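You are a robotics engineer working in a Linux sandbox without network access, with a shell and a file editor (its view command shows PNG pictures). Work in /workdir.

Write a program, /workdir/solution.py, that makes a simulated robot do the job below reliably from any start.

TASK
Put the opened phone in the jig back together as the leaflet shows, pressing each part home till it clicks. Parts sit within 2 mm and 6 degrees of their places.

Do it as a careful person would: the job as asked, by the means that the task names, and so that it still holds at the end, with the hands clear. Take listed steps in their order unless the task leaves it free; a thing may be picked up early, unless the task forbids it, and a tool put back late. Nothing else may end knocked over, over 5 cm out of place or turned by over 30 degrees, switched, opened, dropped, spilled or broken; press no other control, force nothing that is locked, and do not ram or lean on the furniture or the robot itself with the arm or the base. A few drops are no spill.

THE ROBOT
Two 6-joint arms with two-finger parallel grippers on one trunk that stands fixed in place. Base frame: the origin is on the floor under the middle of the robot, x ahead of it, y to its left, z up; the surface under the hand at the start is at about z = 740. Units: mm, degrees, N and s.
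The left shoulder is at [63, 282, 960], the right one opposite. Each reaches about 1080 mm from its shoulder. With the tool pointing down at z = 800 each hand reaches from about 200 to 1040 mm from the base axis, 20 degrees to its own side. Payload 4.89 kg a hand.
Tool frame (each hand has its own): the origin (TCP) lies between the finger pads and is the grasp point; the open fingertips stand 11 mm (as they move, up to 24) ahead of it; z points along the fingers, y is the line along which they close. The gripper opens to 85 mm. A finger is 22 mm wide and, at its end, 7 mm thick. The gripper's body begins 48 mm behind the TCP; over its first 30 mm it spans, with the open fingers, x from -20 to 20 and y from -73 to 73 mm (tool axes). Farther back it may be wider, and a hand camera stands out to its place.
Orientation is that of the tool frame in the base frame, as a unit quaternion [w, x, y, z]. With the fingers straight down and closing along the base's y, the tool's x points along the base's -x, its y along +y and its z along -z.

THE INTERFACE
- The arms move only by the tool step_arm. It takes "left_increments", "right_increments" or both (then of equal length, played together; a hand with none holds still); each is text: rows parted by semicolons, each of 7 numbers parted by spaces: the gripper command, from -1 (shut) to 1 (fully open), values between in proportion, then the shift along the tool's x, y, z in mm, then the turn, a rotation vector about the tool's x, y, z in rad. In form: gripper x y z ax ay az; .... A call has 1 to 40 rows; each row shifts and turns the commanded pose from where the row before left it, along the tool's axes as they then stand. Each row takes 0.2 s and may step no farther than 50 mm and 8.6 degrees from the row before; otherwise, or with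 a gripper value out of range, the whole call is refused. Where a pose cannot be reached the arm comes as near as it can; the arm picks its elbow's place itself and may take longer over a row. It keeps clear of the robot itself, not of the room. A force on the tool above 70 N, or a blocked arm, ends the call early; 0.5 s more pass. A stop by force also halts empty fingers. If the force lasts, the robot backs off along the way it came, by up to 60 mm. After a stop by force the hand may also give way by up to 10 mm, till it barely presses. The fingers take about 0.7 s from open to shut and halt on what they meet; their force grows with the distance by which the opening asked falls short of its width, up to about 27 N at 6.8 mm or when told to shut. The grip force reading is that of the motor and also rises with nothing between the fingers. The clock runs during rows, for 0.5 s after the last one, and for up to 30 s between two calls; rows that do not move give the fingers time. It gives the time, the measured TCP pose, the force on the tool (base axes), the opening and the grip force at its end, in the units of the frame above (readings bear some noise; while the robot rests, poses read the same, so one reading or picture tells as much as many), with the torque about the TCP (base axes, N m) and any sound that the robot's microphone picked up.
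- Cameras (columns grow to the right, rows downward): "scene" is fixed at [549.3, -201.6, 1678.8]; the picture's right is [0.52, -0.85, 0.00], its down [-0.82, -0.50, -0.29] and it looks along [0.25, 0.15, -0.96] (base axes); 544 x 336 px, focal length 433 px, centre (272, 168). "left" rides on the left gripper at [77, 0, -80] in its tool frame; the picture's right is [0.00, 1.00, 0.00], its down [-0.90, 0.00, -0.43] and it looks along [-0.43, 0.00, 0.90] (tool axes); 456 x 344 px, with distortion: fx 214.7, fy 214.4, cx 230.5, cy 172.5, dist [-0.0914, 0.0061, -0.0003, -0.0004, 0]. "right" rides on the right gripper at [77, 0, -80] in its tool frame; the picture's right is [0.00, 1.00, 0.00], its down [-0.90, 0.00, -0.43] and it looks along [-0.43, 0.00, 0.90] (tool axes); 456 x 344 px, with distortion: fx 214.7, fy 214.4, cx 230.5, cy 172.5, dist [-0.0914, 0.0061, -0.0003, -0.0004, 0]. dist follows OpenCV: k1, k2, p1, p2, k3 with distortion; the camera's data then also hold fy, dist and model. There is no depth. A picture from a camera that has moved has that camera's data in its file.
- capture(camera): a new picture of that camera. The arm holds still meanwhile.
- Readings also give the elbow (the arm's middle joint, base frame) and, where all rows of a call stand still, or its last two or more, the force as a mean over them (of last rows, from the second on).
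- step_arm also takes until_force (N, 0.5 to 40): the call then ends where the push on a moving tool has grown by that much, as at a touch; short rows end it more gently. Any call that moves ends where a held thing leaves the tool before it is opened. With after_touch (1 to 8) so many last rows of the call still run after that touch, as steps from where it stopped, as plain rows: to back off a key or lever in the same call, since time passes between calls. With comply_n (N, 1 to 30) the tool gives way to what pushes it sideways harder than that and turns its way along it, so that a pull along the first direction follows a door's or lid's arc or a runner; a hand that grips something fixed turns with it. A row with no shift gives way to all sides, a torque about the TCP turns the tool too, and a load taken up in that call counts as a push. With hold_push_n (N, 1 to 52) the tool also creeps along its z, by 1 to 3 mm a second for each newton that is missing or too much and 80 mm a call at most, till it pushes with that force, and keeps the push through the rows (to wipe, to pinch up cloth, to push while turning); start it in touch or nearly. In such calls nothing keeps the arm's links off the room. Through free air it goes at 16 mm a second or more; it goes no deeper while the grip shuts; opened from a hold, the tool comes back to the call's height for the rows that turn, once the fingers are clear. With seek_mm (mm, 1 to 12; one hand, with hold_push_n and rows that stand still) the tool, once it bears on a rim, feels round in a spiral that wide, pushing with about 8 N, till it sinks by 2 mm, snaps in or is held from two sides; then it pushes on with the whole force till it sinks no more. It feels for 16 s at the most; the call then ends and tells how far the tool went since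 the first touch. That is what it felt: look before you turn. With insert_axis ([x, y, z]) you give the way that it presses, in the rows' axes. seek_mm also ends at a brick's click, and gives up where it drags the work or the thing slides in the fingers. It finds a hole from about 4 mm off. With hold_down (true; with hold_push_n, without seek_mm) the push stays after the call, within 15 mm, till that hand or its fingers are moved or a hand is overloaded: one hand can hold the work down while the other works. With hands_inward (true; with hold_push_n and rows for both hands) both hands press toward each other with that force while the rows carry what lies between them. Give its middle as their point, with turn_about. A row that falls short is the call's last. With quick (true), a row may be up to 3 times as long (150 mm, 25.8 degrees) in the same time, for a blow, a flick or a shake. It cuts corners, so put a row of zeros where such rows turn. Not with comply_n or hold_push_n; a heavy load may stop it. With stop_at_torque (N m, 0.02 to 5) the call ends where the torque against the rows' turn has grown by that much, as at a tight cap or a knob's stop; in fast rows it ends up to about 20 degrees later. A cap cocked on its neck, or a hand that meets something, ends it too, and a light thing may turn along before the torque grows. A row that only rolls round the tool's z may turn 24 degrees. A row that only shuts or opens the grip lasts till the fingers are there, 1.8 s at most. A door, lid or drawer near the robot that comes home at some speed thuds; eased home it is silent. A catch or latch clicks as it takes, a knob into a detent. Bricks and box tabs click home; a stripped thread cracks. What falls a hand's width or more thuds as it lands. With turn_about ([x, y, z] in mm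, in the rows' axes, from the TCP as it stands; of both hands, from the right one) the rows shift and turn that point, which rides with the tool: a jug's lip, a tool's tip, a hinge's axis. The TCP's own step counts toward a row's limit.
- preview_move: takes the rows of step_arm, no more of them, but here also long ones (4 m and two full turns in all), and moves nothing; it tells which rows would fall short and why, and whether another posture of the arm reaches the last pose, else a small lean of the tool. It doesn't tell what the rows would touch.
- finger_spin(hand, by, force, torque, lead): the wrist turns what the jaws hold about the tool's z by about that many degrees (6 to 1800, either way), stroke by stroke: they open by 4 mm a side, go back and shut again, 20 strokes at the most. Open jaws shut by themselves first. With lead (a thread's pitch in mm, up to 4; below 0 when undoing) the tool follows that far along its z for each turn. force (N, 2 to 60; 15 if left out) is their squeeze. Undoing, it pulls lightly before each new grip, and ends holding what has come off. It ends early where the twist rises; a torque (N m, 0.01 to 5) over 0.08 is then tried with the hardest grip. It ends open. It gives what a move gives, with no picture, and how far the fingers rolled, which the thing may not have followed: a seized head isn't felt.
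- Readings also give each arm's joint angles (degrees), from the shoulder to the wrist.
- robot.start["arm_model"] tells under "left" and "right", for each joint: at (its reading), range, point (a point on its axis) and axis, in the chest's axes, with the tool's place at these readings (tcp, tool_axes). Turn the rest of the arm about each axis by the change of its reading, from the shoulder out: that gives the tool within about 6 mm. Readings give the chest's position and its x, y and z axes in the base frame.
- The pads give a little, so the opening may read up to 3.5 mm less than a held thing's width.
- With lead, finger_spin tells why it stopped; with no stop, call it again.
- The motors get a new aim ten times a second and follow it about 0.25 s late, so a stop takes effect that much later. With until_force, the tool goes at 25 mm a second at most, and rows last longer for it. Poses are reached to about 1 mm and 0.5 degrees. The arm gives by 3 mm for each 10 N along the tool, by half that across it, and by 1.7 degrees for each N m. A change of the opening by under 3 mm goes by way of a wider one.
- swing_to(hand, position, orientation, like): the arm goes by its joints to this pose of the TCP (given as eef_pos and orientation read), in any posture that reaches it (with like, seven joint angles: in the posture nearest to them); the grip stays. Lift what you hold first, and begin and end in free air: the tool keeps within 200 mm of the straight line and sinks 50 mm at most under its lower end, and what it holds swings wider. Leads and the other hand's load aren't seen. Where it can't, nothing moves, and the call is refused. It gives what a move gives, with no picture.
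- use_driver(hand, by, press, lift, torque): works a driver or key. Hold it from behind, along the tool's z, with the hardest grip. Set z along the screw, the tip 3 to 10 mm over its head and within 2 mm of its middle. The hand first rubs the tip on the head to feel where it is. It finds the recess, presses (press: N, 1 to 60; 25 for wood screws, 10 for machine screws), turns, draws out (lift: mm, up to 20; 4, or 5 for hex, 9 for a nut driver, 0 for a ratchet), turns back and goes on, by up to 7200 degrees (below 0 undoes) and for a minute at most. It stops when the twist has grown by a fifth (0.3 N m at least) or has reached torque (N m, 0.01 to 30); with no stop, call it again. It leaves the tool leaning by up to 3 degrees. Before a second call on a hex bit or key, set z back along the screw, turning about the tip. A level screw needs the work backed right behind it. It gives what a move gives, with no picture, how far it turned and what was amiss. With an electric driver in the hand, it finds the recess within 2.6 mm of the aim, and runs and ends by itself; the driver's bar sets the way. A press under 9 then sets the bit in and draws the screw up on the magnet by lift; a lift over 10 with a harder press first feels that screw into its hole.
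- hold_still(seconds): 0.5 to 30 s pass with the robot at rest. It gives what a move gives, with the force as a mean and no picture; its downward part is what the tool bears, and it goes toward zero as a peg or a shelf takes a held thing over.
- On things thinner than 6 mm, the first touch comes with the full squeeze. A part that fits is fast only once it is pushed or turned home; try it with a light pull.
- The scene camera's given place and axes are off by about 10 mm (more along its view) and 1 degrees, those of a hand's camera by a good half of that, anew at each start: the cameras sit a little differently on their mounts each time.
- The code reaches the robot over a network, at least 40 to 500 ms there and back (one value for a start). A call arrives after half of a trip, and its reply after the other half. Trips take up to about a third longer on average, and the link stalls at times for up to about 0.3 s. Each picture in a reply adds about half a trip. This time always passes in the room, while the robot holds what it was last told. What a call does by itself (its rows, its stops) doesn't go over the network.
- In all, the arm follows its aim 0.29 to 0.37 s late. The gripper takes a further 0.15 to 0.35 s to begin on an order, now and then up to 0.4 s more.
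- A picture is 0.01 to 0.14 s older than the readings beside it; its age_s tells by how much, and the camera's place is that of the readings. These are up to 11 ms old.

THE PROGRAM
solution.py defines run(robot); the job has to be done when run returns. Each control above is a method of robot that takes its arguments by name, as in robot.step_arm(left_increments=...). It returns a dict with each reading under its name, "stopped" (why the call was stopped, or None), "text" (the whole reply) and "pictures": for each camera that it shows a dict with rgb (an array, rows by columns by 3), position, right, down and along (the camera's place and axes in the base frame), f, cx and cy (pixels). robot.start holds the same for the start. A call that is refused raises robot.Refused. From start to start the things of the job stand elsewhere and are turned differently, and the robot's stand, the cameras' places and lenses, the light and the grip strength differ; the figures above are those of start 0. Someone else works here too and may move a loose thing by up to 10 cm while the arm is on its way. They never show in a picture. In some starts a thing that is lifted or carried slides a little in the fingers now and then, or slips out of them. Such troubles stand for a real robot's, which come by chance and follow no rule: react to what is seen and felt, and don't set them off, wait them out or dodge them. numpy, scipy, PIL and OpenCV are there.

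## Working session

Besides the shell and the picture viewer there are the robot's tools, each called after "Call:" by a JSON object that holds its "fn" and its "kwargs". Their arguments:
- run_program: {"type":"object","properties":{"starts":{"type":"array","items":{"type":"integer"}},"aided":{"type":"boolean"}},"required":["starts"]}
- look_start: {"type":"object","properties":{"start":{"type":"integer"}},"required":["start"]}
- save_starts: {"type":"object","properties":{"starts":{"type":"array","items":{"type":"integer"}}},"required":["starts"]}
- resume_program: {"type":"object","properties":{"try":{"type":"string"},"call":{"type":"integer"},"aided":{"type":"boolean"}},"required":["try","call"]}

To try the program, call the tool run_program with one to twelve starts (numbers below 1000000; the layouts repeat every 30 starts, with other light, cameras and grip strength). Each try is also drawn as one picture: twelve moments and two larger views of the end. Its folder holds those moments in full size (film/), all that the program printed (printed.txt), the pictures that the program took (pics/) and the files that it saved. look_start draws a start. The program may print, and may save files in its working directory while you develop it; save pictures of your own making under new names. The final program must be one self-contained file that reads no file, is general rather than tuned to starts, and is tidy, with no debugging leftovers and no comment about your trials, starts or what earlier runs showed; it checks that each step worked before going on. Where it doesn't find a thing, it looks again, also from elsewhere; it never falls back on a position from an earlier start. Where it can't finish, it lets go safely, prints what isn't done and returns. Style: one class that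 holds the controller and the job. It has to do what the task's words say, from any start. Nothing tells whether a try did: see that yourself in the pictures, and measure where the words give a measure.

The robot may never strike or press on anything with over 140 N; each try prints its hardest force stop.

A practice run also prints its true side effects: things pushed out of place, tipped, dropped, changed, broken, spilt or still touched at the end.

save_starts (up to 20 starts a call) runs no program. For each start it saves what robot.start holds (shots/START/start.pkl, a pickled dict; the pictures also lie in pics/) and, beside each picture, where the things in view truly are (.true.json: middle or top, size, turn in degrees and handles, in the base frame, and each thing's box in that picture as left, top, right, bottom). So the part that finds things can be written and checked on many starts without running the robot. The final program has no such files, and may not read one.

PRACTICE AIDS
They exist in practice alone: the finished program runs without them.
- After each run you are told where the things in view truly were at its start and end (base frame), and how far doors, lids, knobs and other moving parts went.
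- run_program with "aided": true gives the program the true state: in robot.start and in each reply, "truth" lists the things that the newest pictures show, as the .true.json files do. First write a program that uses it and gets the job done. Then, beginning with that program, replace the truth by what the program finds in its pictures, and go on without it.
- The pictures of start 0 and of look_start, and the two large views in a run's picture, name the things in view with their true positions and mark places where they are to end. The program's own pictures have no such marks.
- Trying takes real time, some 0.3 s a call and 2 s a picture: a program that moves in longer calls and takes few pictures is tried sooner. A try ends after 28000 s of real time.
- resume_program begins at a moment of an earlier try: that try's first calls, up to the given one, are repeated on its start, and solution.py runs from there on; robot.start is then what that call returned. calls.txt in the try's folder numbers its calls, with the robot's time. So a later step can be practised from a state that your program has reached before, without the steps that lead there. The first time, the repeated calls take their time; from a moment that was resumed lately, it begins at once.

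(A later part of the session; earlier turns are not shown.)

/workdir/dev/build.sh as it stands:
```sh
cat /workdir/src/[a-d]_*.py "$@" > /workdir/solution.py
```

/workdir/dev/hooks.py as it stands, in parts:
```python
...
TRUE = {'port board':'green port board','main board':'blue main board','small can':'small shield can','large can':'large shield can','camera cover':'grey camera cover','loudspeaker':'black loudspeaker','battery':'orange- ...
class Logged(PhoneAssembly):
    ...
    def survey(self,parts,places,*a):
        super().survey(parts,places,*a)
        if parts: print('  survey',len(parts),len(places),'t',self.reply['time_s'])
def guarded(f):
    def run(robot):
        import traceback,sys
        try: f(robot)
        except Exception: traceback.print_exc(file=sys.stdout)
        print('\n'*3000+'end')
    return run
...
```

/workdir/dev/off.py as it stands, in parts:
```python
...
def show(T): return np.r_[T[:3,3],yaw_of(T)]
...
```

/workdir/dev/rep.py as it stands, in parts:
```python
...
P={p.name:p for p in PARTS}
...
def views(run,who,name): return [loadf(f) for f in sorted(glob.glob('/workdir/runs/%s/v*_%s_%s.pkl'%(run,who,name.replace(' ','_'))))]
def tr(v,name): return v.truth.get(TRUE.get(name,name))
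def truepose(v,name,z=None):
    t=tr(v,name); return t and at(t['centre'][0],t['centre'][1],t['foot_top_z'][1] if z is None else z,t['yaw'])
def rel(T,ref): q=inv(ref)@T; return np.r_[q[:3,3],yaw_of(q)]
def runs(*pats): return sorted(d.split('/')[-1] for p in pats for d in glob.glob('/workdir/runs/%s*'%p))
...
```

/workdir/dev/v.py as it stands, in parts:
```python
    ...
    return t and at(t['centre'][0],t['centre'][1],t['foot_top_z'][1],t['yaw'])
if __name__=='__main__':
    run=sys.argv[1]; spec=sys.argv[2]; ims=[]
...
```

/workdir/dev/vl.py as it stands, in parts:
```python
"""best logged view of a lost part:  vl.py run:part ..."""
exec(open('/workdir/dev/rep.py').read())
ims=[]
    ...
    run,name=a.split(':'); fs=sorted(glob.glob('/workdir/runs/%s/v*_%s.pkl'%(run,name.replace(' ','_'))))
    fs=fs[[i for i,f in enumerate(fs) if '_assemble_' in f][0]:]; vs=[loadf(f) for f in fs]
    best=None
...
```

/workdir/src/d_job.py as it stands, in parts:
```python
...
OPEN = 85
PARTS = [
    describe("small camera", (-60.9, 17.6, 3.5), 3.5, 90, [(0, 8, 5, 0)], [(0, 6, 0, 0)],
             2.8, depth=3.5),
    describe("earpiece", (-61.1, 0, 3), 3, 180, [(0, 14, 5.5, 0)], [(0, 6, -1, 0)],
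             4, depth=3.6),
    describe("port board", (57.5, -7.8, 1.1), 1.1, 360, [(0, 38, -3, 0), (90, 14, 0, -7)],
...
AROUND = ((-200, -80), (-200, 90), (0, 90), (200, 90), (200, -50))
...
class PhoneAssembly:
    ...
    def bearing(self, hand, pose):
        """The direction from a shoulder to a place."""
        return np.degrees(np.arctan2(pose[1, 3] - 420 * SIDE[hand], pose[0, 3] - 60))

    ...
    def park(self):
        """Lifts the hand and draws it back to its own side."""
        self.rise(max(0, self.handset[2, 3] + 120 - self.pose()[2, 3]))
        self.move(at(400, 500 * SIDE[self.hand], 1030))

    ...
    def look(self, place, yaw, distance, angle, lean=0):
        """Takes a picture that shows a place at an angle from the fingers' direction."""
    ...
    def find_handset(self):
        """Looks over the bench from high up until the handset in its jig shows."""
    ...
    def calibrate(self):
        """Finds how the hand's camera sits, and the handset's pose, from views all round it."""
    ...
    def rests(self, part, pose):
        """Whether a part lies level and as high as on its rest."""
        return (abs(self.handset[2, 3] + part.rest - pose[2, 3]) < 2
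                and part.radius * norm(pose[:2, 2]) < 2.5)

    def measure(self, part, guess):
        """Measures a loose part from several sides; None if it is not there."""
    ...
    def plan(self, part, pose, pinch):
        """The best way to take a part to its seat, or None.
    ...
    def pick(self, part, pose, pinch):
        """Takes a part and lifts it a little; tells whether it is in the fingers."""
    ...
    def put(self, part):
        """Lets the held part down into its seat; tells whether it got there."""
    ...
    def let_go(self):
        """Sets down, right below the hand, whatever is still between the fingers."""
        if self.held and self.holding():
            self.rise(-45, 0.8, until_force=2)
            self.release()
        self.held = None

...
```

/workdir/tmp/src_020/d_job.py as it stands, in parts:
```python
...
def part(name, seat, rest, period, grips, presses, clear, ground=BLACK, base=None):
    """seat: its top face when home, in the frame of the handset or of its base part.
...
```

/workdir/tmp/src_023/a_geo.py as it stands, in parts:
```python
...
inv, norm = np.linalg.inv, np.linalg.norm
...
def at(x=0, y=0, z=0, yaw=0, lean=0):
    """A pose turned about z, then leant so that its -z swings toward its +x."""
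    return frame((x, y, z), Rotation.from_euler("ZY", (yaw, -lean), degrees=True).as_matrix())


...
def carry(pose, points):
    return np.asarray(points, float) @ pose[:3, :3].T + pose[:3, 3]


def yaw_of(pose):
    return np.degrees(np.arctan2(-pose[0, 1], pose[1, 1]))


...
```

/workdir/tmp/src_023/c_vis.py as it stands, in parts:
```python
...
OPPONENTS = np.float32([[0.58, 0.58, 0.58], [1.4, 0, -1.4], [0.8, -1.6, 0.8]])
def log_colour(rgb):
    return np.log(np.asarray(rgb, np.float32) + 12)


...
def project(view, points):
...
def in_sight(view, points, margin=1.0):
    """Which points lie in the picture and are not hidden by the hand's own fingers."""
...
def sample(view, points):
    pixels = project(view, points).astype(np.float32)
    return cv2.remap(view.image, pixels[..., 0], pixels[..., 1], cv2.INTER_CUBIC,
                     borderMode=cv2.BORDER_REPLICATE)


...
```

View /workdir/tmp/a.png

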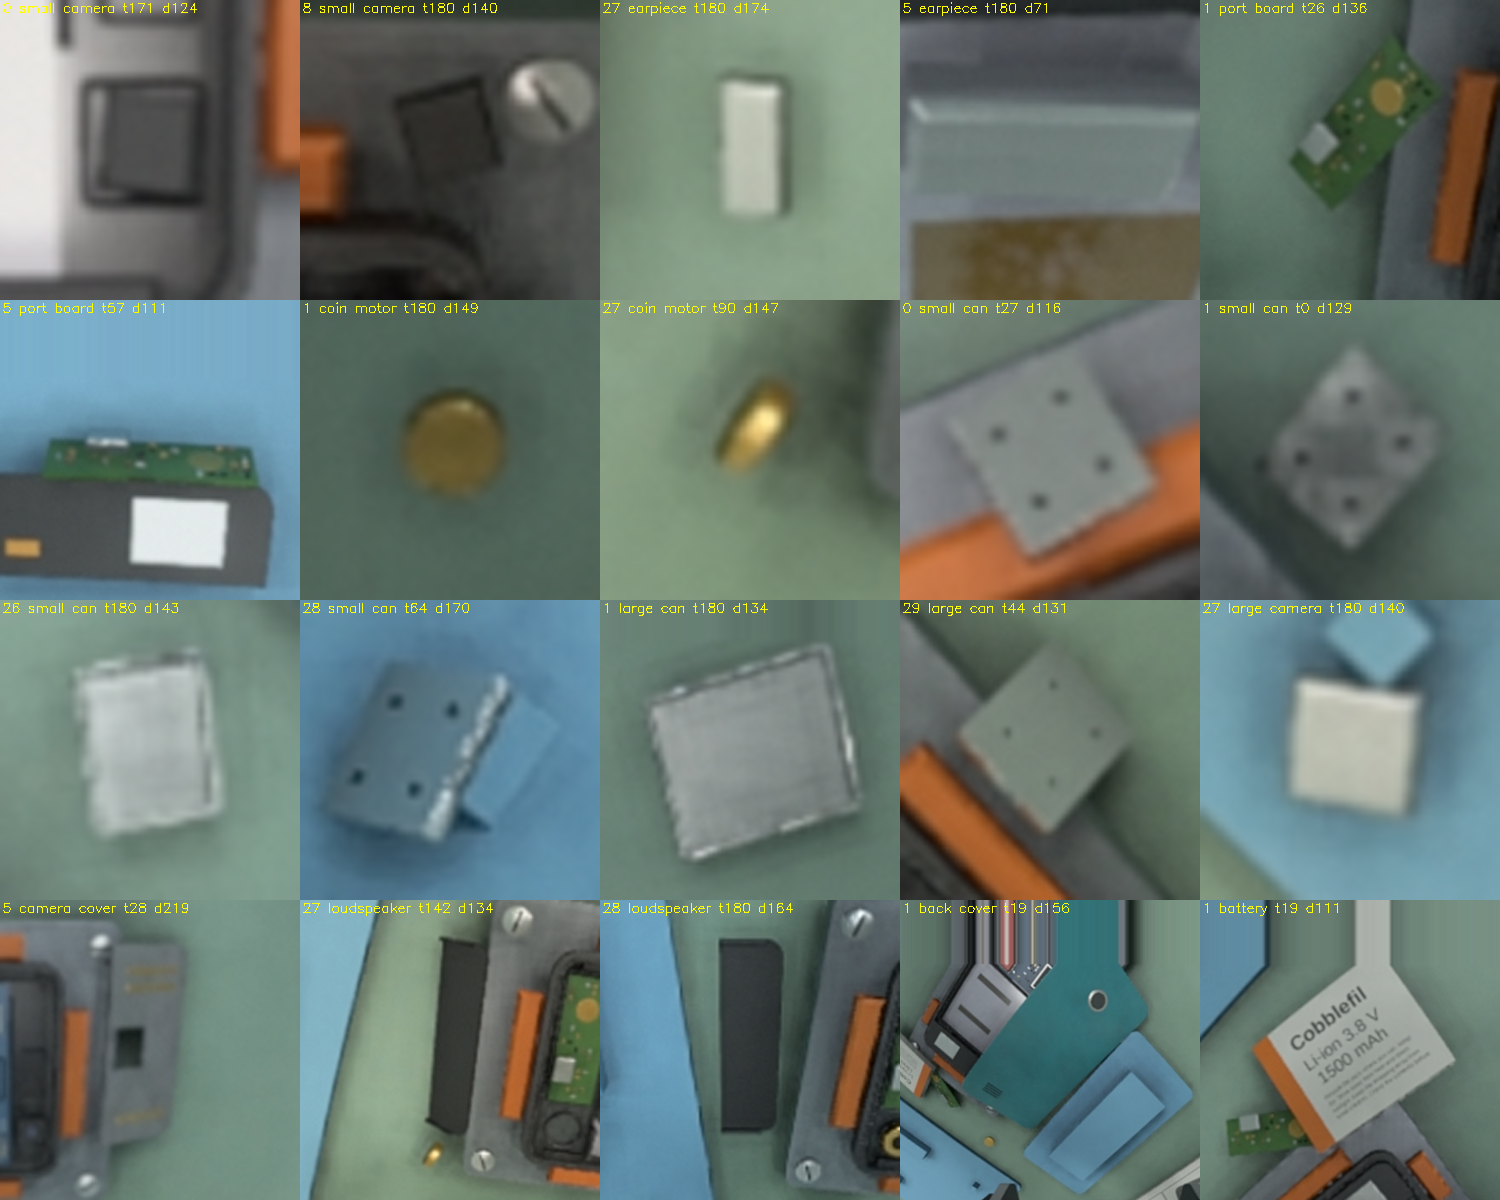

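```bash
cd /workdir && cat > dev/chg.py <<'E'
exec(open('/workdir/dev/rep.py').read())
import time
def changes(before, after, known, grid):
    stale = np.zeros(before.image.shape[:2], np.float32)
    for outline in known:
        cv2.fillPoly(stale, [project(before, outline).astype(np.int32)], 1)
    stale = Record(**dict(vars(before), image=cv2.dilate(stale, None, iterations=5)))
    valid = in_sight(before, grid, 6) & (sample(stale, grid) < 0.5)
    old, new = (cv2.GaussianBlur(log_colour(sample(view, grid).clip(0)) @ OPPONENTS.T, (0, 0), 0.7) for view in (before, after))
    new -= np.median((new - old)[valid], 0)
    beyond = np.maximum(new - cv2.dilate(old, None), cv2.erode(old, None) - new).max(-1)
    return np.clip(beyond / 0.1 - 0.4, 0, 1) * valid
def outline(part,pose): return carry(pose,np.insert(part.drawing[0][0],2,0,1))
if __name__=='__main__':
  ims=[]
  for run in runs('024'):
    ref=views(run,'survey','start'); H=ref[0].handset; T0={}
    for p in PARTS:
        for v in views(run,'view_of',p.name)[:2]:
            if tr(v,p.name): T0[p.name]=truepose(v,p.name)
    for k,p in enumerate(PARTS):
        S=views(run,'survey',p.name); pairs=[]
        for r in ref:
            c=[s for s in S if norm(s.camera[:3,3]-r.camera[:3,3])<4]
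            if c: pairs.append((r,c[0]))
        if len(pairs)<5: continue
        known=[outline(q,T0[q.name]) for q in PARTS[:k+1] if q.name in T0]+[outline(P[n],H@s) for n,s in pairs[0][1].seated.items()]
        t0=time.time(); V=[];G=[]
        for z in range(-11,8,3):
            grid=carry(H,np.stack(np.meshgrid(np.arange(-320,320,1.5),np.arange(-200,180,1.5),[z]),-1)[:,:,0])
            raw=sum(changes(a,b,known,grid) for a,b in pairs)
            V.append(cv2.GaussianBlur(raw,(0,0),p.radius/3)); G.append(grid)
            if z==-8: show=raw
        V=np.array(V);G=np.array(G); out=[]
        T=[truepose(s,p.name) for s in S+views(run,'assemble',p.name)[:1] if tr(s,p.name)]
        for i in range(3):
            s=np.unravel_index(V.argmax(),V.shape); out.append('%.2f %s'%(V[s],carry(inv(H),G[s]).round())); V[norm(G-G[s],axis=-1)<1.5*p.radius+5]=0
        print(run[9:],p.name,'true',rel(T[0],H)[:3].round() if T else None,*out,'%.1fs'%(time.time()-t0))
        im=cv2.cvtColor((show.clip(0,3)*85).astype(np.uint8),cv2.COLOR_GRAY2BGR); cv2.putText(im,run[9:]+p.name,(2,12),0,.45,(0,255,255),1); ims.append(im)
  ims=ims[:16]
  cv2.imwrite('tmp/a.png',np.vstack([np.hstack(ims[i:i+4]) for i in range(0,16,4)]))
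E
python3 dev/chg.py
```

```text
26 small can true [-108.   -7.  -11.] 2.46 [-109.   -6.  -11.] 1.39 [-86.  25.  -2.] 1.05 [-200.   -5.    1.] 3.2s
26 back cover true None 2.66 [ 19. 180. -11.] 1.89 [-16.  67. -11.] 0.87 [100.  94. -11.] 2.5s
27 coin motor true [99. 42. -1.] 2.97 [ 99.  42. -11.] 2.75 [-108.    4.  -11.] 1.78 [106.  37.  -2.] 2.1s
27 small can true [-36.   3.   5.] 2.56 [ 99.  42. -11.] 2.24 [-108.    4.  -11.] 1.26 [106.  34.   4.] 2.3s
27 large camera true [-152.   54.   -4.] 2.69 [ 99.  42. -11.] 2.36 [-108.    4.  -11.] 1.91 [-156.   58.  -11.] 2.2s
27 loudspeaker true [95. -0.  1.] 1.36 [ 97.  14. -11.] 0.81 [30.  5. -5.] 0.41 [-108.    4.  -11.] 2.3s
5 port board true [178.  -6.   5.] 1.06 [180.   3. -11.] 0.66 [-47.   1.  -5.] 0.30 [174. -27.   7.] 2.3s
5 main board true [-101.  -51.    1.] 0.64 [-114.  -48.  -11.] 0.53 [165.  13. -11.] 0.51 [237.  94. -11.] 2.4s
5 camera cover true [-96. -10.   3.] 1.42 [-98.   2. -11.] 0.95 [236.  91. -11.] 0.89 [169.   9. -11.] 2.4s
8 small camera true [-78.  29.   1.] 2.65 [-80.  29.  -2.] 0.99 [-70.  26.   7.] 0.88 [-90.  32. -11.] 2.4s
8 coin motor true [ 97.  35. -10.] 2.96 [ 97.  35. -11.] 2.24 [-79.  31.   1.] 1.97 [-88.  -0.  -2.] 2.2s
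8 large camera true [-50.  13.   6.] 2.57 [ 97.  35. -11.] 1.71 [-79.  31.   1.] 1.43 [-88.   1.  -5.] 2.4sTraceback (most recent call last):
  File "/workdir/dev/chg.py", line 41, in <module>
    cv2.imwrite('tmp/a.png',np.vstack([np.hstack(ims[i:i+4]) for i in range(0,16,4)]))
                                       ~~~~~~~~~^^^^^^^^^^^^
    return _nx.concatenate(arrs, 1, dtype=dtype, casting=casting)
           ~~~~~~~~~~~~~~~^^^^^^^^^^^^^^^^^^^^^^^^^^^^^^^^^^^^^^^
ValueError: need at least one array to concatenate
```

View /workdir/tmp/a.png

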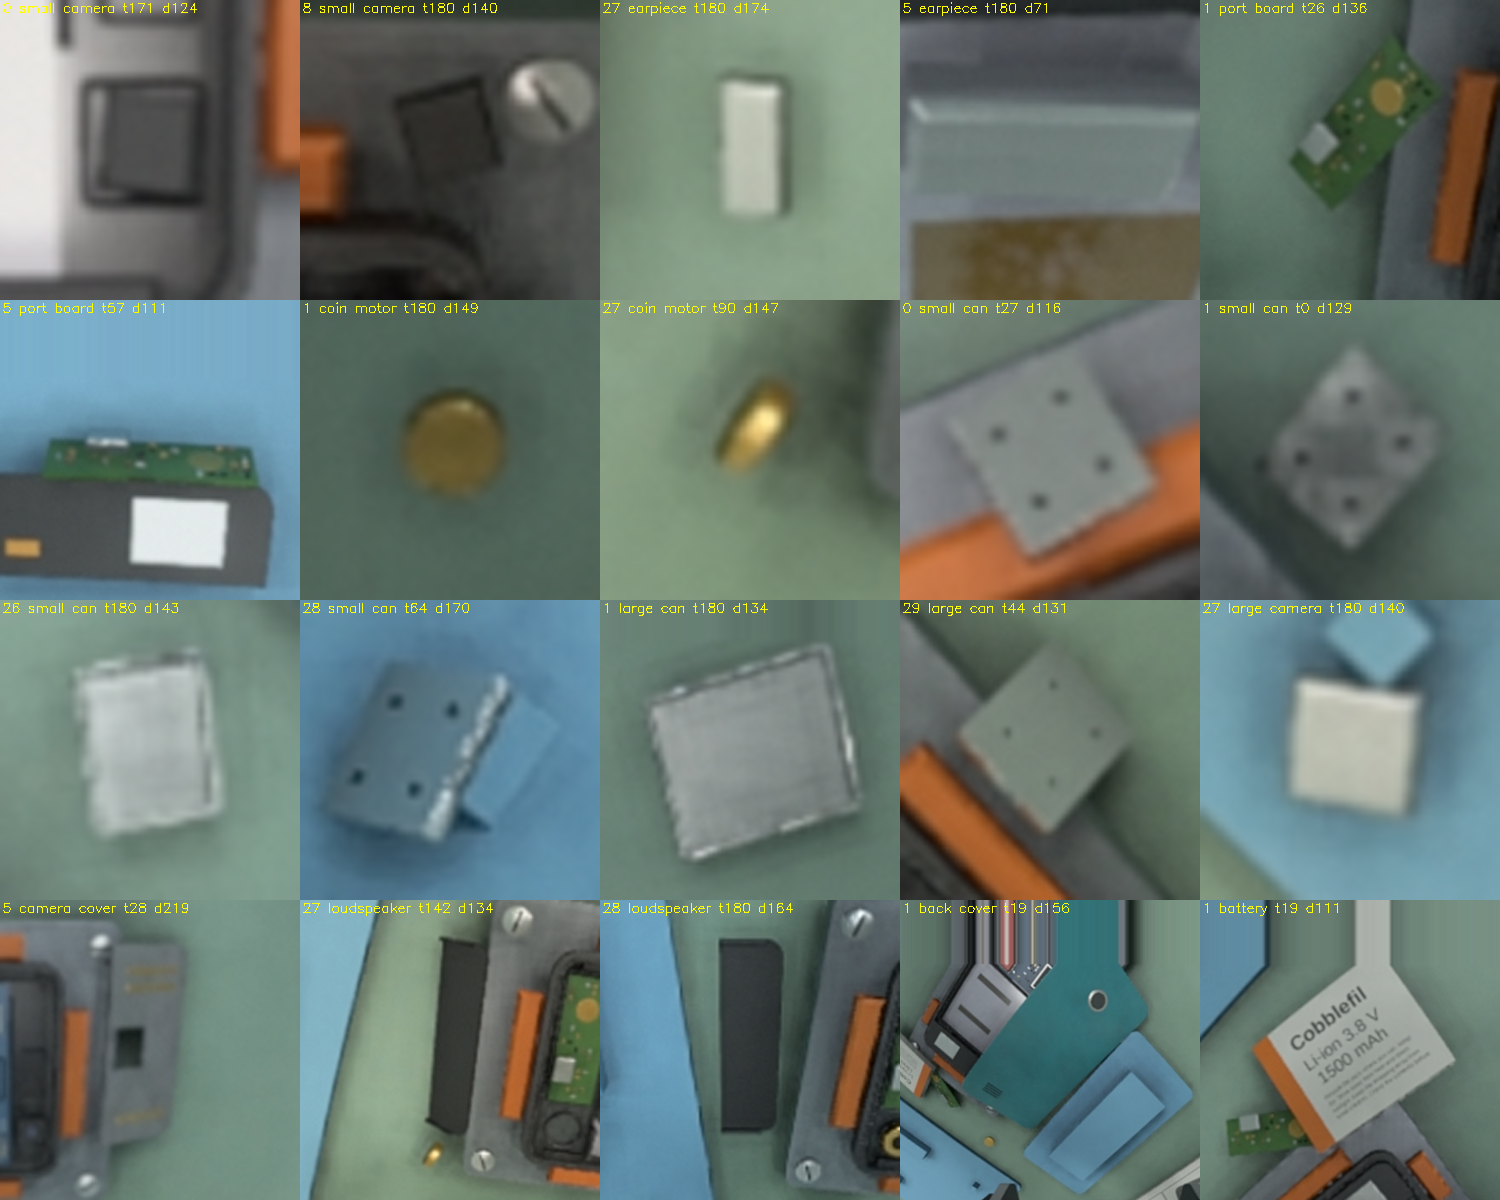

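```bash
cd /workdir && grep -v '^\s*$' runs/024_start0/printed.txt | tr -s ' ' | cut -c1-140 | awk '/== small camera/{f=1} f' | awk '/== coin motor/{exit} {print}' | grep -v "^ true\|LOST\|gripped\|over\|releasing" | head -50; grep -c "calibrated left" runs/024*/printed.txt; grep -h "calibrated left" runs/024*/printed.txt | tr -s ' '
```

```text
== small camera t 69.9 v 14
 measured m0.70 q0.91 tilt 2 g0 [-137.38 140.36 3.26 -2.74] true [-0.34 0.27 0.81] tilt 0 z [0. 4.]
 DROP 0
 survey 1 1 t 117.7
 measured m0.63 q0.59 tilt 5 g0 [-135.83 130.24 -4.12 -1.56] true [-0.3 0.54 -0.37] tilt 180 z [-8. -4.]
calibrated left [3.11 0.39 3.93] [ 0.27 -0.05 -0.1 ] sd 0.17 8 [-0.31 -0.39 0.54] handset [-0.07 -0.19 0.13 -0.08] t 168.0
 measured m0.09 q0.13 tilt 15 g3 [-115.36 229.01 25.17 74.48] true [-97.08 1.39 -76.67] tilt 180 z [-8. -4.]
 measured m0.09 q0.00 tilt 0 g3 [-128.49 217.6 24.84 3. ] true [-12.19 -86.24 -4.92] tilt 180 z [-8. -4.]
 survey 13 5 t 202.0
 measured m0.65 q0.46 tilt 14 g0 [-134.92 132.83 -8.96 -4.53] true [-0.86 -2.67 1.47] tilt 180 z [-8. -4.]
 measured m0.63 q0.48 tilt 9 g0 [-134.18 132.7 -9.2 87.02] true [ -2.39 1.74 -88.93] tilt 180 z [-8. -4.]
 measured m0.61 q0.40 tilt 6 g3 [-32.26 117.42 9.65 45.02] true [-65.41 82.57 -46.74] tilt 180 z [-8. -4.]
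 survey 1 9 t 252.5
 measured m0.64 q0.63 tilt 6 g0 [-135.81 130.5 -4.21 -2.75] true [-0.15 0.35 0.88] tilt 180 z [-8. -4.]
 measured m0.64 q0.62 tilt 7 g0 [-136.01 130.51 -3.69 -2.69] true [0.06 0.51 1.16] tilt 180 z [-8. -4.]
 blocked small camera [ 2.42 -0.01 7.05]
 survey 1 1 t 286.0
 measured m0.65 q0.62 tilt 6 g0 [-135.86 130.38 -4.65 -1.34] true [-0.15 0.44 -0.65] tilt 180 z [-8. -4.]
 measured m0.65 q0.62 tilt 2 g0 [-136.2 130.38 -4.55 -1.82] true [-0.02 0.49 -0.14] tilt 180 z [-8. -4.]
 inspected m0.05 q0.51 [ 0.1 -5.01 -1.3 ] true [ -0.14 0.21 -93.92] tilt 171 z [0. 5.]
 measured m0.44 q0.62 tilt 8 g6 [-68.18 18.89 2.62 -3.97] true [ 7.16 -0.58 -89.95] tilt 171 z [0. 5.]
 measured m0.45 q0.27 tilt 8 g3 [-59.23 24.45 -8.74 -7.78] true [ -2.4 -6.92 -86.11] tilt 171 z [0. 5.]
 survey 1 1 t 361.3
 measured m0.44 q0.48 tilt 28 g3 [ 64.64 -26.54 4.56 8.37] true [-100.74 61.33 -103.77] tilt 171 z [0. 5.]
 measured m0.45 q0.45 tilt 32 g5 [-81.26 36.76 -6.92 103.33] true [-16.55 -9.72 170.66] tilt 171 z [0. 5.]
 measured m0.41 q0.56 tilt 9 g6 [-67.14 18.49 0.23 88.68] true [ -0.51 -6.46 177.18] tilt 171 z [0. 5.]
 survey 13 5 t 404.0
 measured m0.45 q0.19 tilt 6 g3 [-57.75 24.29 -12.43 -8.82] true [ -3.74 -6.35 -85.08] tilt 171 z [0. 5.]
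 measured m0.60 q0.46 tilt 1 g3 [-32.49 117.73 10.43 30.47] true [ -75.11 -71.57 -124.39] tilt 171 z [0. 5.]
 measured m0.48 q0.54 tilt 10 g2 [-136.95 85.27 3.12 -1.24] true [ 76.06 -65.8 -92.72] tilt 171 z [0. 5.]
 survey 1 9 t 455.4
 measured m0.41 q0.57 tilt 6 g6 [-71.36 14.4 11.18 1.89] true [ 9.74 3.56 -95.82] tilt 171 z [0. 5.]
 measured m0.46 q0.53 tilt 30 g5 [-82.5 -39.81 -2.57 46.73] true [ 54.62 24.09 -145.54] tilt 171 z [0. 5.]
 measured m0.44 q0.17 tilt 2 g3 [-58.11 25.26 -11.25 -9.81] true [ -2.05 -7.57 -84.11] tilt 171 z [0. 5.]
 GAVE UP the small camera was not found
== earpiece t 479.9 v 93
 measured m0.66 q0.96 tilt 8 g0 [-134.14 86.2 2.25 -1.13] true [-1.18 0.05 -1.13] tilt 0 z [0. 3.]
 DROP 0
 survey 1 1 t 537.1
 measured m0.61 q0.91 tilt 25 g3 [30.13 -0.43 1.36 -1.04] true [-144.75 73.56 -9.28] tilt 0 z [-8. -5.]
 measured m0.61 q0.91 tilt 27 g3 [30.56 -0.44 0.28 -0.45] true [-142.3 75.06 -9.19] tilt 0 z [-8. -5.]
 blocked earpiece [ 2.78 -0.25 7.67]
 survey 1 1 t 566.4
 measured m0.62 q0.91 tilt 26 g3 [30.33 -0.09 1.41 -0.11] true [-143.06 75.72 -9.72] tilt 0 z [-8. -5.]
 measured m0.62 q0.91 tilt 30 g3 [30.93 0.08 -0.05 1.25] true [-139.73 78.53 -8.07] tilt 0 z [-8. -5.]
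 blocked earpiece [ 2.9 -0.58 8.96]
 survey 1 1 t 595.6
 measured m0.60 q0.91 tilt 27 g3 [ 4.14 0.12 0.75 -0.79] true [-118.57 74.06 -9.67] tilt 0 z [-8. -5.]
 measured m0.60 q0.91 tilt 28 g3 [ 4.3 0.15 0.3 -0.96] true [-117.21 73.63 -9.89] tilt 0 z [-8. -5.]
 blocked earpiece [ 3.68 -1.37 9.9 ]
runs/024_start0/printed.txt:1
runs/024_start1/printed.txt:0
runs/024_start26/printed.txt:0
runs/024_start27/printed.txt:0
runs/024_start28/printed.txt:1
runs/024_start29/printed.txt:0
runs/024_start5/printed.txt:1
runs/024_start8/printed.txt:0
calibrated left [3.11 0.39 3.93] [ 0.27 -0.05 -0.1 ] sd 0.17 8 [-0.31 -0.39 0.54] handset [-0.07 -0.19 0.13 -0.08] t 168.0
calibrated left [ 3.61 -3.73 -7.86] [ 0.22 -0.29 -0.44] sd 0.24 8 [-0.24 0.43 0.65] handset [-0.29 -0.2 -0.05 -0.06] t 1655.8
calibrated left [-5.77 3.47 -1.82] [ 0.68 -0.47 0.4 ] sd 0.23 8 [0.41 0.21 0.68] handset [-0.38 -0.13 0.09 -0.17] t 1895.1
```

```bash
cd /workdir && cat > dev/x9.py <<'E'
class Y(Logged):
    rng=None; dropping=False
    def send(self,steps,openings=None,**k):
        if self.dropping and len(steps)>=3 and norm(steps[0][:2])>8:
            self.dropping=False; i=int(self.rng.integers(0,max(1,len(steps)-1))); a=self.asked[self.hand]
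            steps=(list(steps)+[np.zeros(6)]*3)[:i+3]; print('  DROP %d'%i)
            super().send(steps,[a]*i+[a+10]*3); return True
        return super().send(steps,openings,**k)
    def again(self):
        self.asked[self.hand]=OPEN; T={}
        for p in AROUND:
            self.look(self.handset@at(*p),yaw_of(self.handset)+90,215,12); T.update(self.truth)
        return T
    def close(self,part,pose):
        for turn,angle in ((30,24),(-30,24),(-80,24),(80,24),(0,2)):
            self.look(pose,self.bearing(self.hand,pose)+turn,max(135,2.4*part.radius),angle)
    def peek(self,pose): self.look(pose,yaw_of(self.handset)+90,135,16)
    def run(self):
        self.hand='left'; self.park(); self.hand='right'; self.find_handset(); self.calibrate()
        self.survey(PARTS,[self.handset@at(*p) for p in AROUND])
        for k in self.rng.permutation(12).tolist()+[12]:
            part=PARTS[k]; self.tag=part.name; print('==',part.name,'t',self.reply['time_s'])
            pose=self.measure(part,self.sightings[part.name][0])
            if pose is None or not self.rests(part,pose) or self.plan(part,pose,False).hand!='right' or not self.pick(part,pose,False): print('  skip'); self.let_go(); self.again(); continue
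            self.dropping=True; self.put(part); self.dropping=False; self.held=None
            here=at(*self.pose()[:2,3],748); self.asked[self.hand]=OPEN
            self.peek(here); T=dict(self.truth); T.update(self.again()); t=T.get(TRUE.get(part.name,part.name))
            print('  true',t and (self.rel(at(*t['centre'],t['yaw']),self.handset),t['tilt']))
            if t: self.close(part,at(*(t['centre']+self.rng.normal(size=3)*(1+part.radius/10))))
def run(robot):
    j=Y(robot); j.rng=np.random.default_rng(int(abs(robot.start['left_eef_pos'][0])*10)+1); j.run()
run=guarded(run)
E
sh dev/build.sh dev/hooks.py dev/x9.py && python3 -c "import solution"
```

```text
(no output)
```

Call:
{"fn": "run_program", "kwargs": {"starts": [2,3,4,6,7,9,10,11,12,17], "aided": true}}

```text
start 2: the program ran to its end; ended at 952 s after 567 calls; force stops 0; side effects: none; picture: runs/025_start2/film.png
truly, at the start (base frame, mm): earpiece middle [615.0, 88.0, 755.0], turned -67.0 degrees; small camera middle [663.0, 113.0, 755.0], turned -67.0 degrees; green port board middle [943.0, -195.0, 755.0], turned -42.0 degrees; blue main board middle [501.0, 111.0, 754.0], turned 23.0 degrees; large shield can middle [497.0, 33.0, 753.0], turned -67.0 degrees; small shield can middle [553.0, 59.0, 753.0], turned -67.0 degrees; large camera middle [648.0, 169.0, 755.0], turned -67.0 degrees; sim card middle [1000.0, -135.0, 753.0], turned -42.0 degrees; grey camera cover middle [585.0, 149.0, 752.0], turned -67.0 degrees; black loudspeaker middle [899.0, -154.0, 753.0], turned -42.0 degrees; orange-tipped battery middle [866.0, -236.0, 756.0], turned 138.0 degrees; teal back cover middle [855.0, 4.0, 758.0], turned -52.0 degrees; blue parts rest middle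 [565.0, 110.0, 746.0], turned -67.0 degrees; open handset middle [742.0, -50.0, 754.0], turned -45.0 degrees; blue parts rest middle [922.0, -173.0, 746.0], turned -42.0 degrees; charger board middle [967.0, -313.0, 757.0], turned -45.0 degrees
truly, at the end (base frame, mm): small camera middle [665.0, 110.0, 755.0], turned -64.0 degrees; coin motor middle [941.0, -100.0, 747.0], turned -58.0 degrees; green port board middle [839.0, -139.0, 742.0], turned -50.0 degrees; blue main board middle [702.0, -25.0, 761.0], turned -39.0 degrees; large shield can middle [610.0, 11.0, 741.0], turned -46.0 degrees; small shield can middle [661.0, 19.0, 741.0], turned -58.0 degrees; large camera middle [704.0, 6.0, 764.0], turned -126.0 degrees; grey camera cover middle [706.0, -13.0, 758.0], turned -45.0 degrees; black loudspeaker middle [846.0, -126.0, 743.0], turned -49.0 degrees; orange-tipped battery middle [851.0, -217.0, 755.0], turned 159.0 degrees; teal back cover middle [787.0, -28.0, 754.0], turned -50.0 degrees; blue parts rest middle [855.0, 4.0, 749.0], turned -52.0 degrees; open handset middle [742.0, -50.0, 754.0], turned -45.0 degrees; phone leaflet middle [955.0, 166.0, 873.0], turned -42.0 degrees; blue parts rest middle [922.0, -173.0, 746.0], turned -42.0 degrees; blue parts rest middle [565.0, 110.0, 746.0], turned -67.0 degrees










































































































































































































































































































































































































































































































































































































































































































































































































































































































































































































































































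





















































































































































































































































































































































































































































































































































































































































































































































































































































































































































































































































































































































































































































































































































































































































































































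end

start 3: the program ran to its end; ended at 1123 s after 603 calls; force stops 0; side effects: none; picture: runs/025_start3/film.png
truly, at the start (base frame, mm): earpiece middle [640.0, 119.0, 755.0], turned -38.0 degrees; small camera middle [669.0, 164.0, 755.0], turned -38.0 degrees; green port board middle [907.0, -208.0, 755.0], turned -32.0 degrees; blue main board middle [528.0, 83.0, 754.0], turned 52.0 degrees; large shield can middle [563.0, 14.0, 753.0], turned -38.0 degrees; small shield can middle [599.0, 64.0, 753.0], turned -38.0 degrees; large camera middle [629.0, 206.0, 755.0], turned -38.0 degrees; sim card middle [952.0, -140.0, 753.0], turned -32.0 degrees; grey camera cover middle [583.0, 158.0, 752.0], turned -38.0 degrees; black loudspeaker middle [856.0, -176.0, 753.0], turned -32.0 degrees; orange-tipped battery middle [837.0, -263.0, 756.0], turned 148.0 degrees; teal back cover middle [789.0, 63.0, 758.0], turned -38.0 degrees; blue parts rest middle [585.0, 114.0, 746.0], turned -38.0 degrees; blue parts rest middle [789.0, 63.0, 749.0], turned -38.0 degrees; phone leaflet middle [981.0, 127.0, 873.0], turned -45.0 degrees; blue parts rest middle [882.0, -191.0, 746.0], turned -32.0 degrees
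truly, at the end (base frame, mm): earpiece middle [678.0, 39.0, 745.0], turned -50.0 degrees; small camera middle [676.0, 139.0, 747.0], turned -23.0 degrees; coin motor middle [865.0, -93.0, 745.0], turned -122.0 degrees; green port board middle [902.0, -206.0, 755.0], turned -33.0 degrees; blue main board middle [571.0, 59.0, 753.0], turned 35.0 degrees; large shield can middle [575.0, 20.0, 750.0], turned -48.0 degrees; small shield can middle [633.0, 46.0, 741.0], turned 17.0 degrees; large camera middle [668.0, 97.0, 742.0], turned 2.0 degrees; sim card middle [761.0, -63.0, 753.0], turned -42.0 degrees; grey camera cover middle [676.0, 31.0, 742.0], turned -46.0 degrees; black loudspeaker middle [820.0, -125.0, 742.0], turned -40.0 degrees; orange-tipped battery middle [813.0, -210.0, 748.0], turned -168.0 degrees; teal back cover middle [778.0, 39.0, 756.0], turned -42.0 degrees; blue parts rest middle [789.0, 63.0, 749.0], turned -38.0 degrees; phone leaflet middle [981.0, 127.0, 873.0], turned -45.0 degrees; open handset middle [742.0, -50.0, 754.0], turned -45.0 degrees





















































































































































































































































































































































































































































































































































































































































































































































































































































































































































































































































































































































































































































































































































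










































































































































































































































































































































































































































































































































































































































































































































































































































































































































































































































































































































































































































end

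start 4: the program ran to its end; ended at 923 s after 579 calls; force stops 0; side effects: none; picture: runs/025_start4/film.png
truly, at the start (base frame, mm): earpiece middle [650.0, 111.0, 755.0], turned -60.0 degrees; green port board middle [942.0, -193.0, 755.0], turned -53.0 degrees; blue main board middle [533.0, 119.0, 754.0], turned 30.0 degrees; large shield can middle [540.0, 42.0, 753.0], turned -60.0 degrees; small shield can middle [592.0, 75.0, 753.0], turned -60.0 degrees; large camera middle [672.0, 196.0, 755.0], turned -60.0 degrees; sim card middle [1009.0, -145.0, 753.0], turned -53.0 degrees; grey camera cover middle [612.0, 168.0, 752.0], turned -60.0 degrees; black loudspeaker middle [906.0, -145.0, 753.0], turned -53.0 degrees; orange-tipped battery middle [857.0, -218.0, 756.0], turned 127.0 degrees; teal back cover middle [830.0, 51.0, 758.0], turned -41.0 degrees; blue parts rest middle [597.0, 126.0, 746.0], turned -60.0 degrees; open handset middle [742.0, -50.0, 754.0], turned -45.0 degrees; blue parts rest middle [830.0, 51.0, 749.0], turned -41.0 degrees
truly, at the end (base frame, mm): earpiece middle [675.0, 85.0, 743.0], turned -45.0 degrees; coin motor middle [948.0, -92.0, 747.0], turned -65.0 degrees; green port board middle [813.0, -124.0, 742.0], turned -54.0 degrees; blue main board middle [722.0, -33.0, 757.0], turned -39.0 degrees; large shield can middle [600.0, 22.0, 741.0], turned -55.0 degrees; small shield can middle [628.0, 1.0, 741.0], turned -106.0 degrees; large camera middle [693.0, 80.0, 742.0], turned -103.0 degrees; sim card middle [936.0, -123.0, 745.0], turned -49.0 degrees; grey camera cover middle [675.0, 27.0, 747.0], turned -52.0 degrees; black loudspeaker middle [858.0, -123.0, 742.0], turned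 -47.0 degrees; orange-tipped battery middle [751.0, -69.0, 757.0], turned -45.0 degrees; teal back cover middle [821.0, 41.0, 759.0], turned -41.0 degrees; blue parts rest middle [830.0, 51.0, 749.0], turned -41.0 degrees; phone leaflet middle [1034.0, 99.0, 873.0], turned -48.0 degrees; open handset middle [743.0, -50.0, 754.0], turned -45.0 degrees; blue parts rest middle [925.0, -167.0, 746.0], turned -53.0 degrees

























































































































































































































































































































































































































































































































































































































































































































































































































































































































































































































































































































































































































































































































































































































































































































































































































































































































































































































































































































































































































































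






































































































































































































































































































































































































































































































































end

start 6: the program ran to its end; ended at 878 s after 570 calls; force stops 0; side effects: none; picture: runs/025_start6/film.png
truly, at the start (base frame, mm): earpiece middle [654.0, 117.0, 755.0], turned -43.0 degrees; green port board middle [874.0, -212.0, 755.0], turned -46.0 degrees; blue main board middle [540.0, 91.0, 754.0], turned 47.0 degrees; large shield can middle [569.0, 19.0, 753.0], turned -43.0 degrees; small shield can middle [610.0, 66.0, 753.0], turned -43.0 degrees; large camera middle [651.0, 205.0, 755.0], turned -43.0 degrees; sim card middle [934.0, -156.0, 753.0], turned -46.0 degrees; grey camera cover middle [602.0, 160.0, 752.0], turned -43.0 degrees; black loudspeaker middle [832.0, -169.0, 753.0], turned -46.0 degrees; orange-tipped battery middle [793.0, -248.0, 756.0], turned 134.0 degrees; teal back cover middle [815.0, 35.0, 758.0], turned -42.0 degrees; blue parts rest middle [599.0, 116.0, 746.0], turned -43.0 degrees; blue parts rest middle [815.0, 35.0, 749.0], turned -42.0 degrees; phone leaflet middle [966.0, 140.0, 873.0], turned -47.0 degrees; open handset middle [742.0, -50.0, 754.0], turned -45.0 degrees
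truly, at the end (base frame, mm): earpiece middle [683.0, 40.0, 742.0], turned -44.0 degrees; small camera middle [698.0, 106.0, 742.0], turned -21.0 degrees; coin motor middle [843.0, -87.0, 742.0], turned -63.0 degrees; green port board middle [814.0, -131.0, 742.0], turned -45.0 degrees; blue main board middle [594.0, 57.0, 752.0], turned 26.0 degrees; large shield can middle [569.0, 19.0, 753.0], turned -43.0 degrees; small shield can middle [643.0, 39.0, 745.0], turned 37.0 degrees; large camera middle [698.0, 24.0, 755.0], turned 42.0 degrees; sim card middle [841.0, -108.0, 744.0], turned -45.0 degrees; grey camera cover middle [654.0, 75.0, 745.0], turned -49.0 degrees; black loudspeaker middle [803.0, -121.0, 747.0], turned -45.0 degrees; orange-tipped battery middle [751.0, -70.0, 757.0], turned -45.0 degrees; teal back cover middle [779.0, -7.0, 761.0], turned -44.0 degrees; blue parts rest middle [815.0, 35.0, 749.0], turned -42.0 degrees; open handset middle [742.0, -50.0, 754.0], turned -45.0 degrees; phone leaflet middle [966.0, 140.0, 873.0], turned -47.0 degrees






















































































































































































































































































































































































































































































































































































































































































































































































































































































































































































































































































































































































































































































































































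









































































































































































































































































































































































































































































































































































































































































































































































































































































































































































































































































































































































































































end

start 7: the program ran to its end; ended at 34 s after 20 calls; force stops 0; side effects: none; picture: runs/025_start7/film.png
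truly, at the start (base frame, mm): earpiece middle [625.0, 100.0, 755.0], turned -43.0 degrees; small camera middle [659.0, 142.0, 755.0], turned -43.0 degrees; green port board middle [946.0, -189.0, 755.0], turned -45.0 degrees; blue main board middle [511.0, 74.0, 754.0], turned 47.0 degrees; large shield can middle [539.0, 2.0, 753.0], turned -43.0 degrees; small shield can middle [580.0, 49.0, 753.0], turned -43.0 degrees; large camera middle [622.0, 187.0, 755.0], turned -43.0 degrees; sim card middle [1005.0, -133.0, 753.0], turned -45.0 degrees; grey camera cover middle [573.0, 143.0, 752.0], turned -43.0 degrees; black loudspeaker middle [904.0, -147.0, 753.0], turned -45.0 degrees; orange-tipped battery middle [867.0, -227.0, 756.0], turned 135.0 degrees; teal back cover middle [864.0, 14.0, 758.0], turned -50.0 degrees; blue parts rest middle [570.0, 99.0, 746.0], turned -43.0 degrees; open handset middle [742.0, -50.0, 754.0], turned -45.0 degrees; blue parts rest middle [926.0, -167.0, 746.0], turned -45.0 degrees; charger board middle [967.0, -313.0, 757.0], turned -45.0 degrees
truly, at the end (base frame, mm): green port board middle [946.0, -189.0, 755.0], turned -45.0 degrees; blue main board middle [511.0, 74.0, 754.0], turned 47.0 degrees; large shield can middle [539.0, 2.0, 753.0], turned -43.0 degrees; small shield can middle [580.0, 49.0, 753.0], turned -43.0 degrees; large camera middle [622.0, 187.0, 755.0], turned -43.0 degrees; sim card middle [1005.0, -133.0, 753.0], turned -45.0 degrees; grey camera cover middle [573.0, 143.0, 752.0], turned -43.0 degrees; black loudspeaker middle [904.0, -147.0, 753.0], turned -45.0 degrees; orange-tipped battery middle [867.0, -227.0, 756.0], turned 135.0 degrees; teal back cover middle [864.0, 14.0,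 758.0], turned -50.0 degrees; open handset middle [742.0, -50.0, 754.0], turned -45.0 degrees; blue parts rest middle [864.0, 14.0, 749.0], turned -50.0 degrees; blue parts rest middle [926.0, -167.0, 746.0], turned -45.0 degrees; phone leaflet middle [1014.0, 104.0, 873.0], turned -41.0 degrees; charger board middle [967.0, -313.0, 757.0], turned -45.0 degrees; red contact strip middle [1045.0, -270.0, 753.0], turned 45.0 degrees












































































































































































































































































































































































































































































































































































































































































































































































































































































































































































































































































































































































































































































































































































































































































































































































































































































































































































































































































































































































































































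



















































































































































































































































































































































































































































































































































end

start 9: the program ran to its end; ended at 990 s after 538 calls; force stops 0; side effects: none; picture: runs/025_start9/film.png
truly, at the start (base frame, mm): earpiece middle [667.0, 116.0, 755.0], turned -63.0 degrees; green port board middle [901.0, -227.0, 755.0], turned -33.0 degrees; blue main board middle [551.0, 131.0, 754.0], turned 27.0 degrees; large shield can middle [553.0, 53.0, 753.0], turned -63.0 degrees; small shield can middle [607.0, 84.0, 753.0], turned -63.0 degrees; large camera middle [694.0, 200.0, 755.0], turned -63.0 degrees; sim card middle [947.0, -159.0, 753.0], turned -33.0 degrees; grey camera cover middle [632.0, 175.0, 752.0], turned -63.0 degrees; black loudspeaker middle [851.0, -194.0, 753.0], turned -33.0 degrees; orange-tipped battery middle [831.0, -280.0, 756.0], turned 147.0 degrees; teal back cover middle [831.0, 28.0, 758.0], turned -45.0 degrees; open handset middle [742.0, -50.0, 754.0], turned -45.0 degrees; blue parts rest middle [615.0, 135.0, 746.0], turned -63.0 degrees; blue parts rest middle [877.0, -209.0, 746.0], turned -33.0 degrees; blue parts rest middle [831.0, 28.0, 749.0], turned -45.0 degrees
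truly, at the end (base frame, mm): earpiece middle [667.0, 116.0, 755.0], turned -63.0 degrees; small camera middle [713.0, 130.0, 747.0], turned -78.0 degrees; coin motor middle [861.0, -103.0, 742.0], turned 0.0 degrees; green port board middle [777.0, -96.0, 756.0], turned -47.0 degrees; blue main board middle [640.0, 47.0, 744.0], turned -4.0 degrees; large shield can middle [597.0, 32.0, 741.0], turned -60.0 degrees; small shield can middle [669.0, 6.0, 746.0], turned -45.0 degrees; large camera middle [700.0, 29.0, 752.0], turned -131.0 degrees; sim card middle [875.0, -123.0, 745.0], turned -44.0 degrees; grey camera cover middle [655.0, 121.0, 752.0], turned -59.0 degrees; black loudspeaker middle [842.0, -181.0, 750.0], turned -33.0 degrees; orange-tipped battery middle [825.0, -266.0, 756.0], turned 158.0 degrees; teal back cover middle [769.0, -23.0, 755.0], turned -47.0 degrees; blue parts rest middle [831.0, 28.0, 749.0], turned -45.0 degrees; open handset middle [742.0, -50.0, 754.0], turned -45.0 degrees; phone leaflet middle [944.0, 205.0, 873.0], turned -44.0 degrees


















































































































































































































































































































































































































































































































































































































































































































































































































































































































































































































































































































































































































































































































































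













































































































































































































































































































































































































































































































































































































































































































































































































































































































































































































































































































































































































































end

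start 10: the program ran to its end; ended at 891 s after 585 calls; force stops 0; side effects: none; picture: runs/025_start10/film.png
truly, at the start (base frame, mm): earpiece middle [675.0, 93.0, 755.0], turned -34.0 degrees; green port board middle [867.0, -219.0, 755.0], turned -57.0 degrees; blue main board middle [566.0, 50.0, 754.0], turned 56.0 degrees; large shield can middle [605.0, -17.0, 753.0], turned -34.0 degrees; small shield can middle [638.0, 35.0, 753.0], turned -34.0 degrees; large camera middle [658.0, 179.0, 755.0], turned -34.0 degrees; sim card middle [937.0, -176.0, 753.0], turned -57.0 degrees; grey camera cover middle [616.0, 127.0, 752.0], turned -34.0 degrees; black loudspeaker middle [834.0, -168.0, 753.0], turned -57.0 degrees; orange-tipped battery middle [780.0, -238.0, 756.0], turned 123.0 degrees; teal back cover middle [834.0, 42.0, 758.0], turned -45.0 degrees; blue parts rest middle [620.0, 84.0, 746.0], turned -34.0 degrees; blue parts rest middle [852.0, -192.0, 746.0], turned -57.0 degrees; open handset middle [742.0, -50.0, 754.0], turned -45.0 degrees; charger board middle [967.0, -313.0, 757.0], turned -45.0 degrees; phone leaflet middle [940.0, 179.0, 873.0], turned -49.0 degrees
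truly, at the end (base frame, mm): earpiece middle [688.0, 33.0, 742.0], turned 18.0 degrees; small camera middle [708.0, 24.0, 752.0], turned 34.0 degrees; coin motor middle [857.0, -97.0, 742.0], turned -9.0 degrees; green port board middle [854.0, -206.0, 747.0], turned -60.0 degrees; blue main board middle [677.0, -11.0, 757.0], turned -28.0 degrees; large shield can middle [677.0, -23.0, 758.0], turned -73.0 degrees; small shield can middle [675.0, -7.0, 758.0], turned -57.0 degrees; large camera middle [670.0, 135.0, 747.0], turned -18.0 degrees; sim card middle [849.0, -126.0, 747.0], turned -61.0 degrees; grey camera cover middle [625.0, 116.0, 751.0], turned -37.0 degrees; black loudspeaker middle [817.0, -129.0, 744.0], turned 127.0 degrees; orange-tipped battery middle [751.0, -69.0, 757.0], turned -45.0 degrees; teal back cover middle [777.0, -13.0, 755.0], turned -47.0 degrees; blue parts rest middle [834.0, 42.0, 749.0], turned -45.0 degrees; open handset middle [742.0, -50.0, 754.0], turned -45.0 degrees; phone leaflet middle [940.0, 179.0, 873.0], turned -49.0 degrees


















































































































































































































































































































































































































































































































































































































































































































































































































































































































































































































































































































































































































































































































































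













































































































































































































































































































































































































































































































































































































































































































































































































































































































































































































































































































































































































































end

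start 11: the program ran to its end; ended at 834 s after 537 calls; force stops 0; side effects: none; picture: runs/025_start11/film.png
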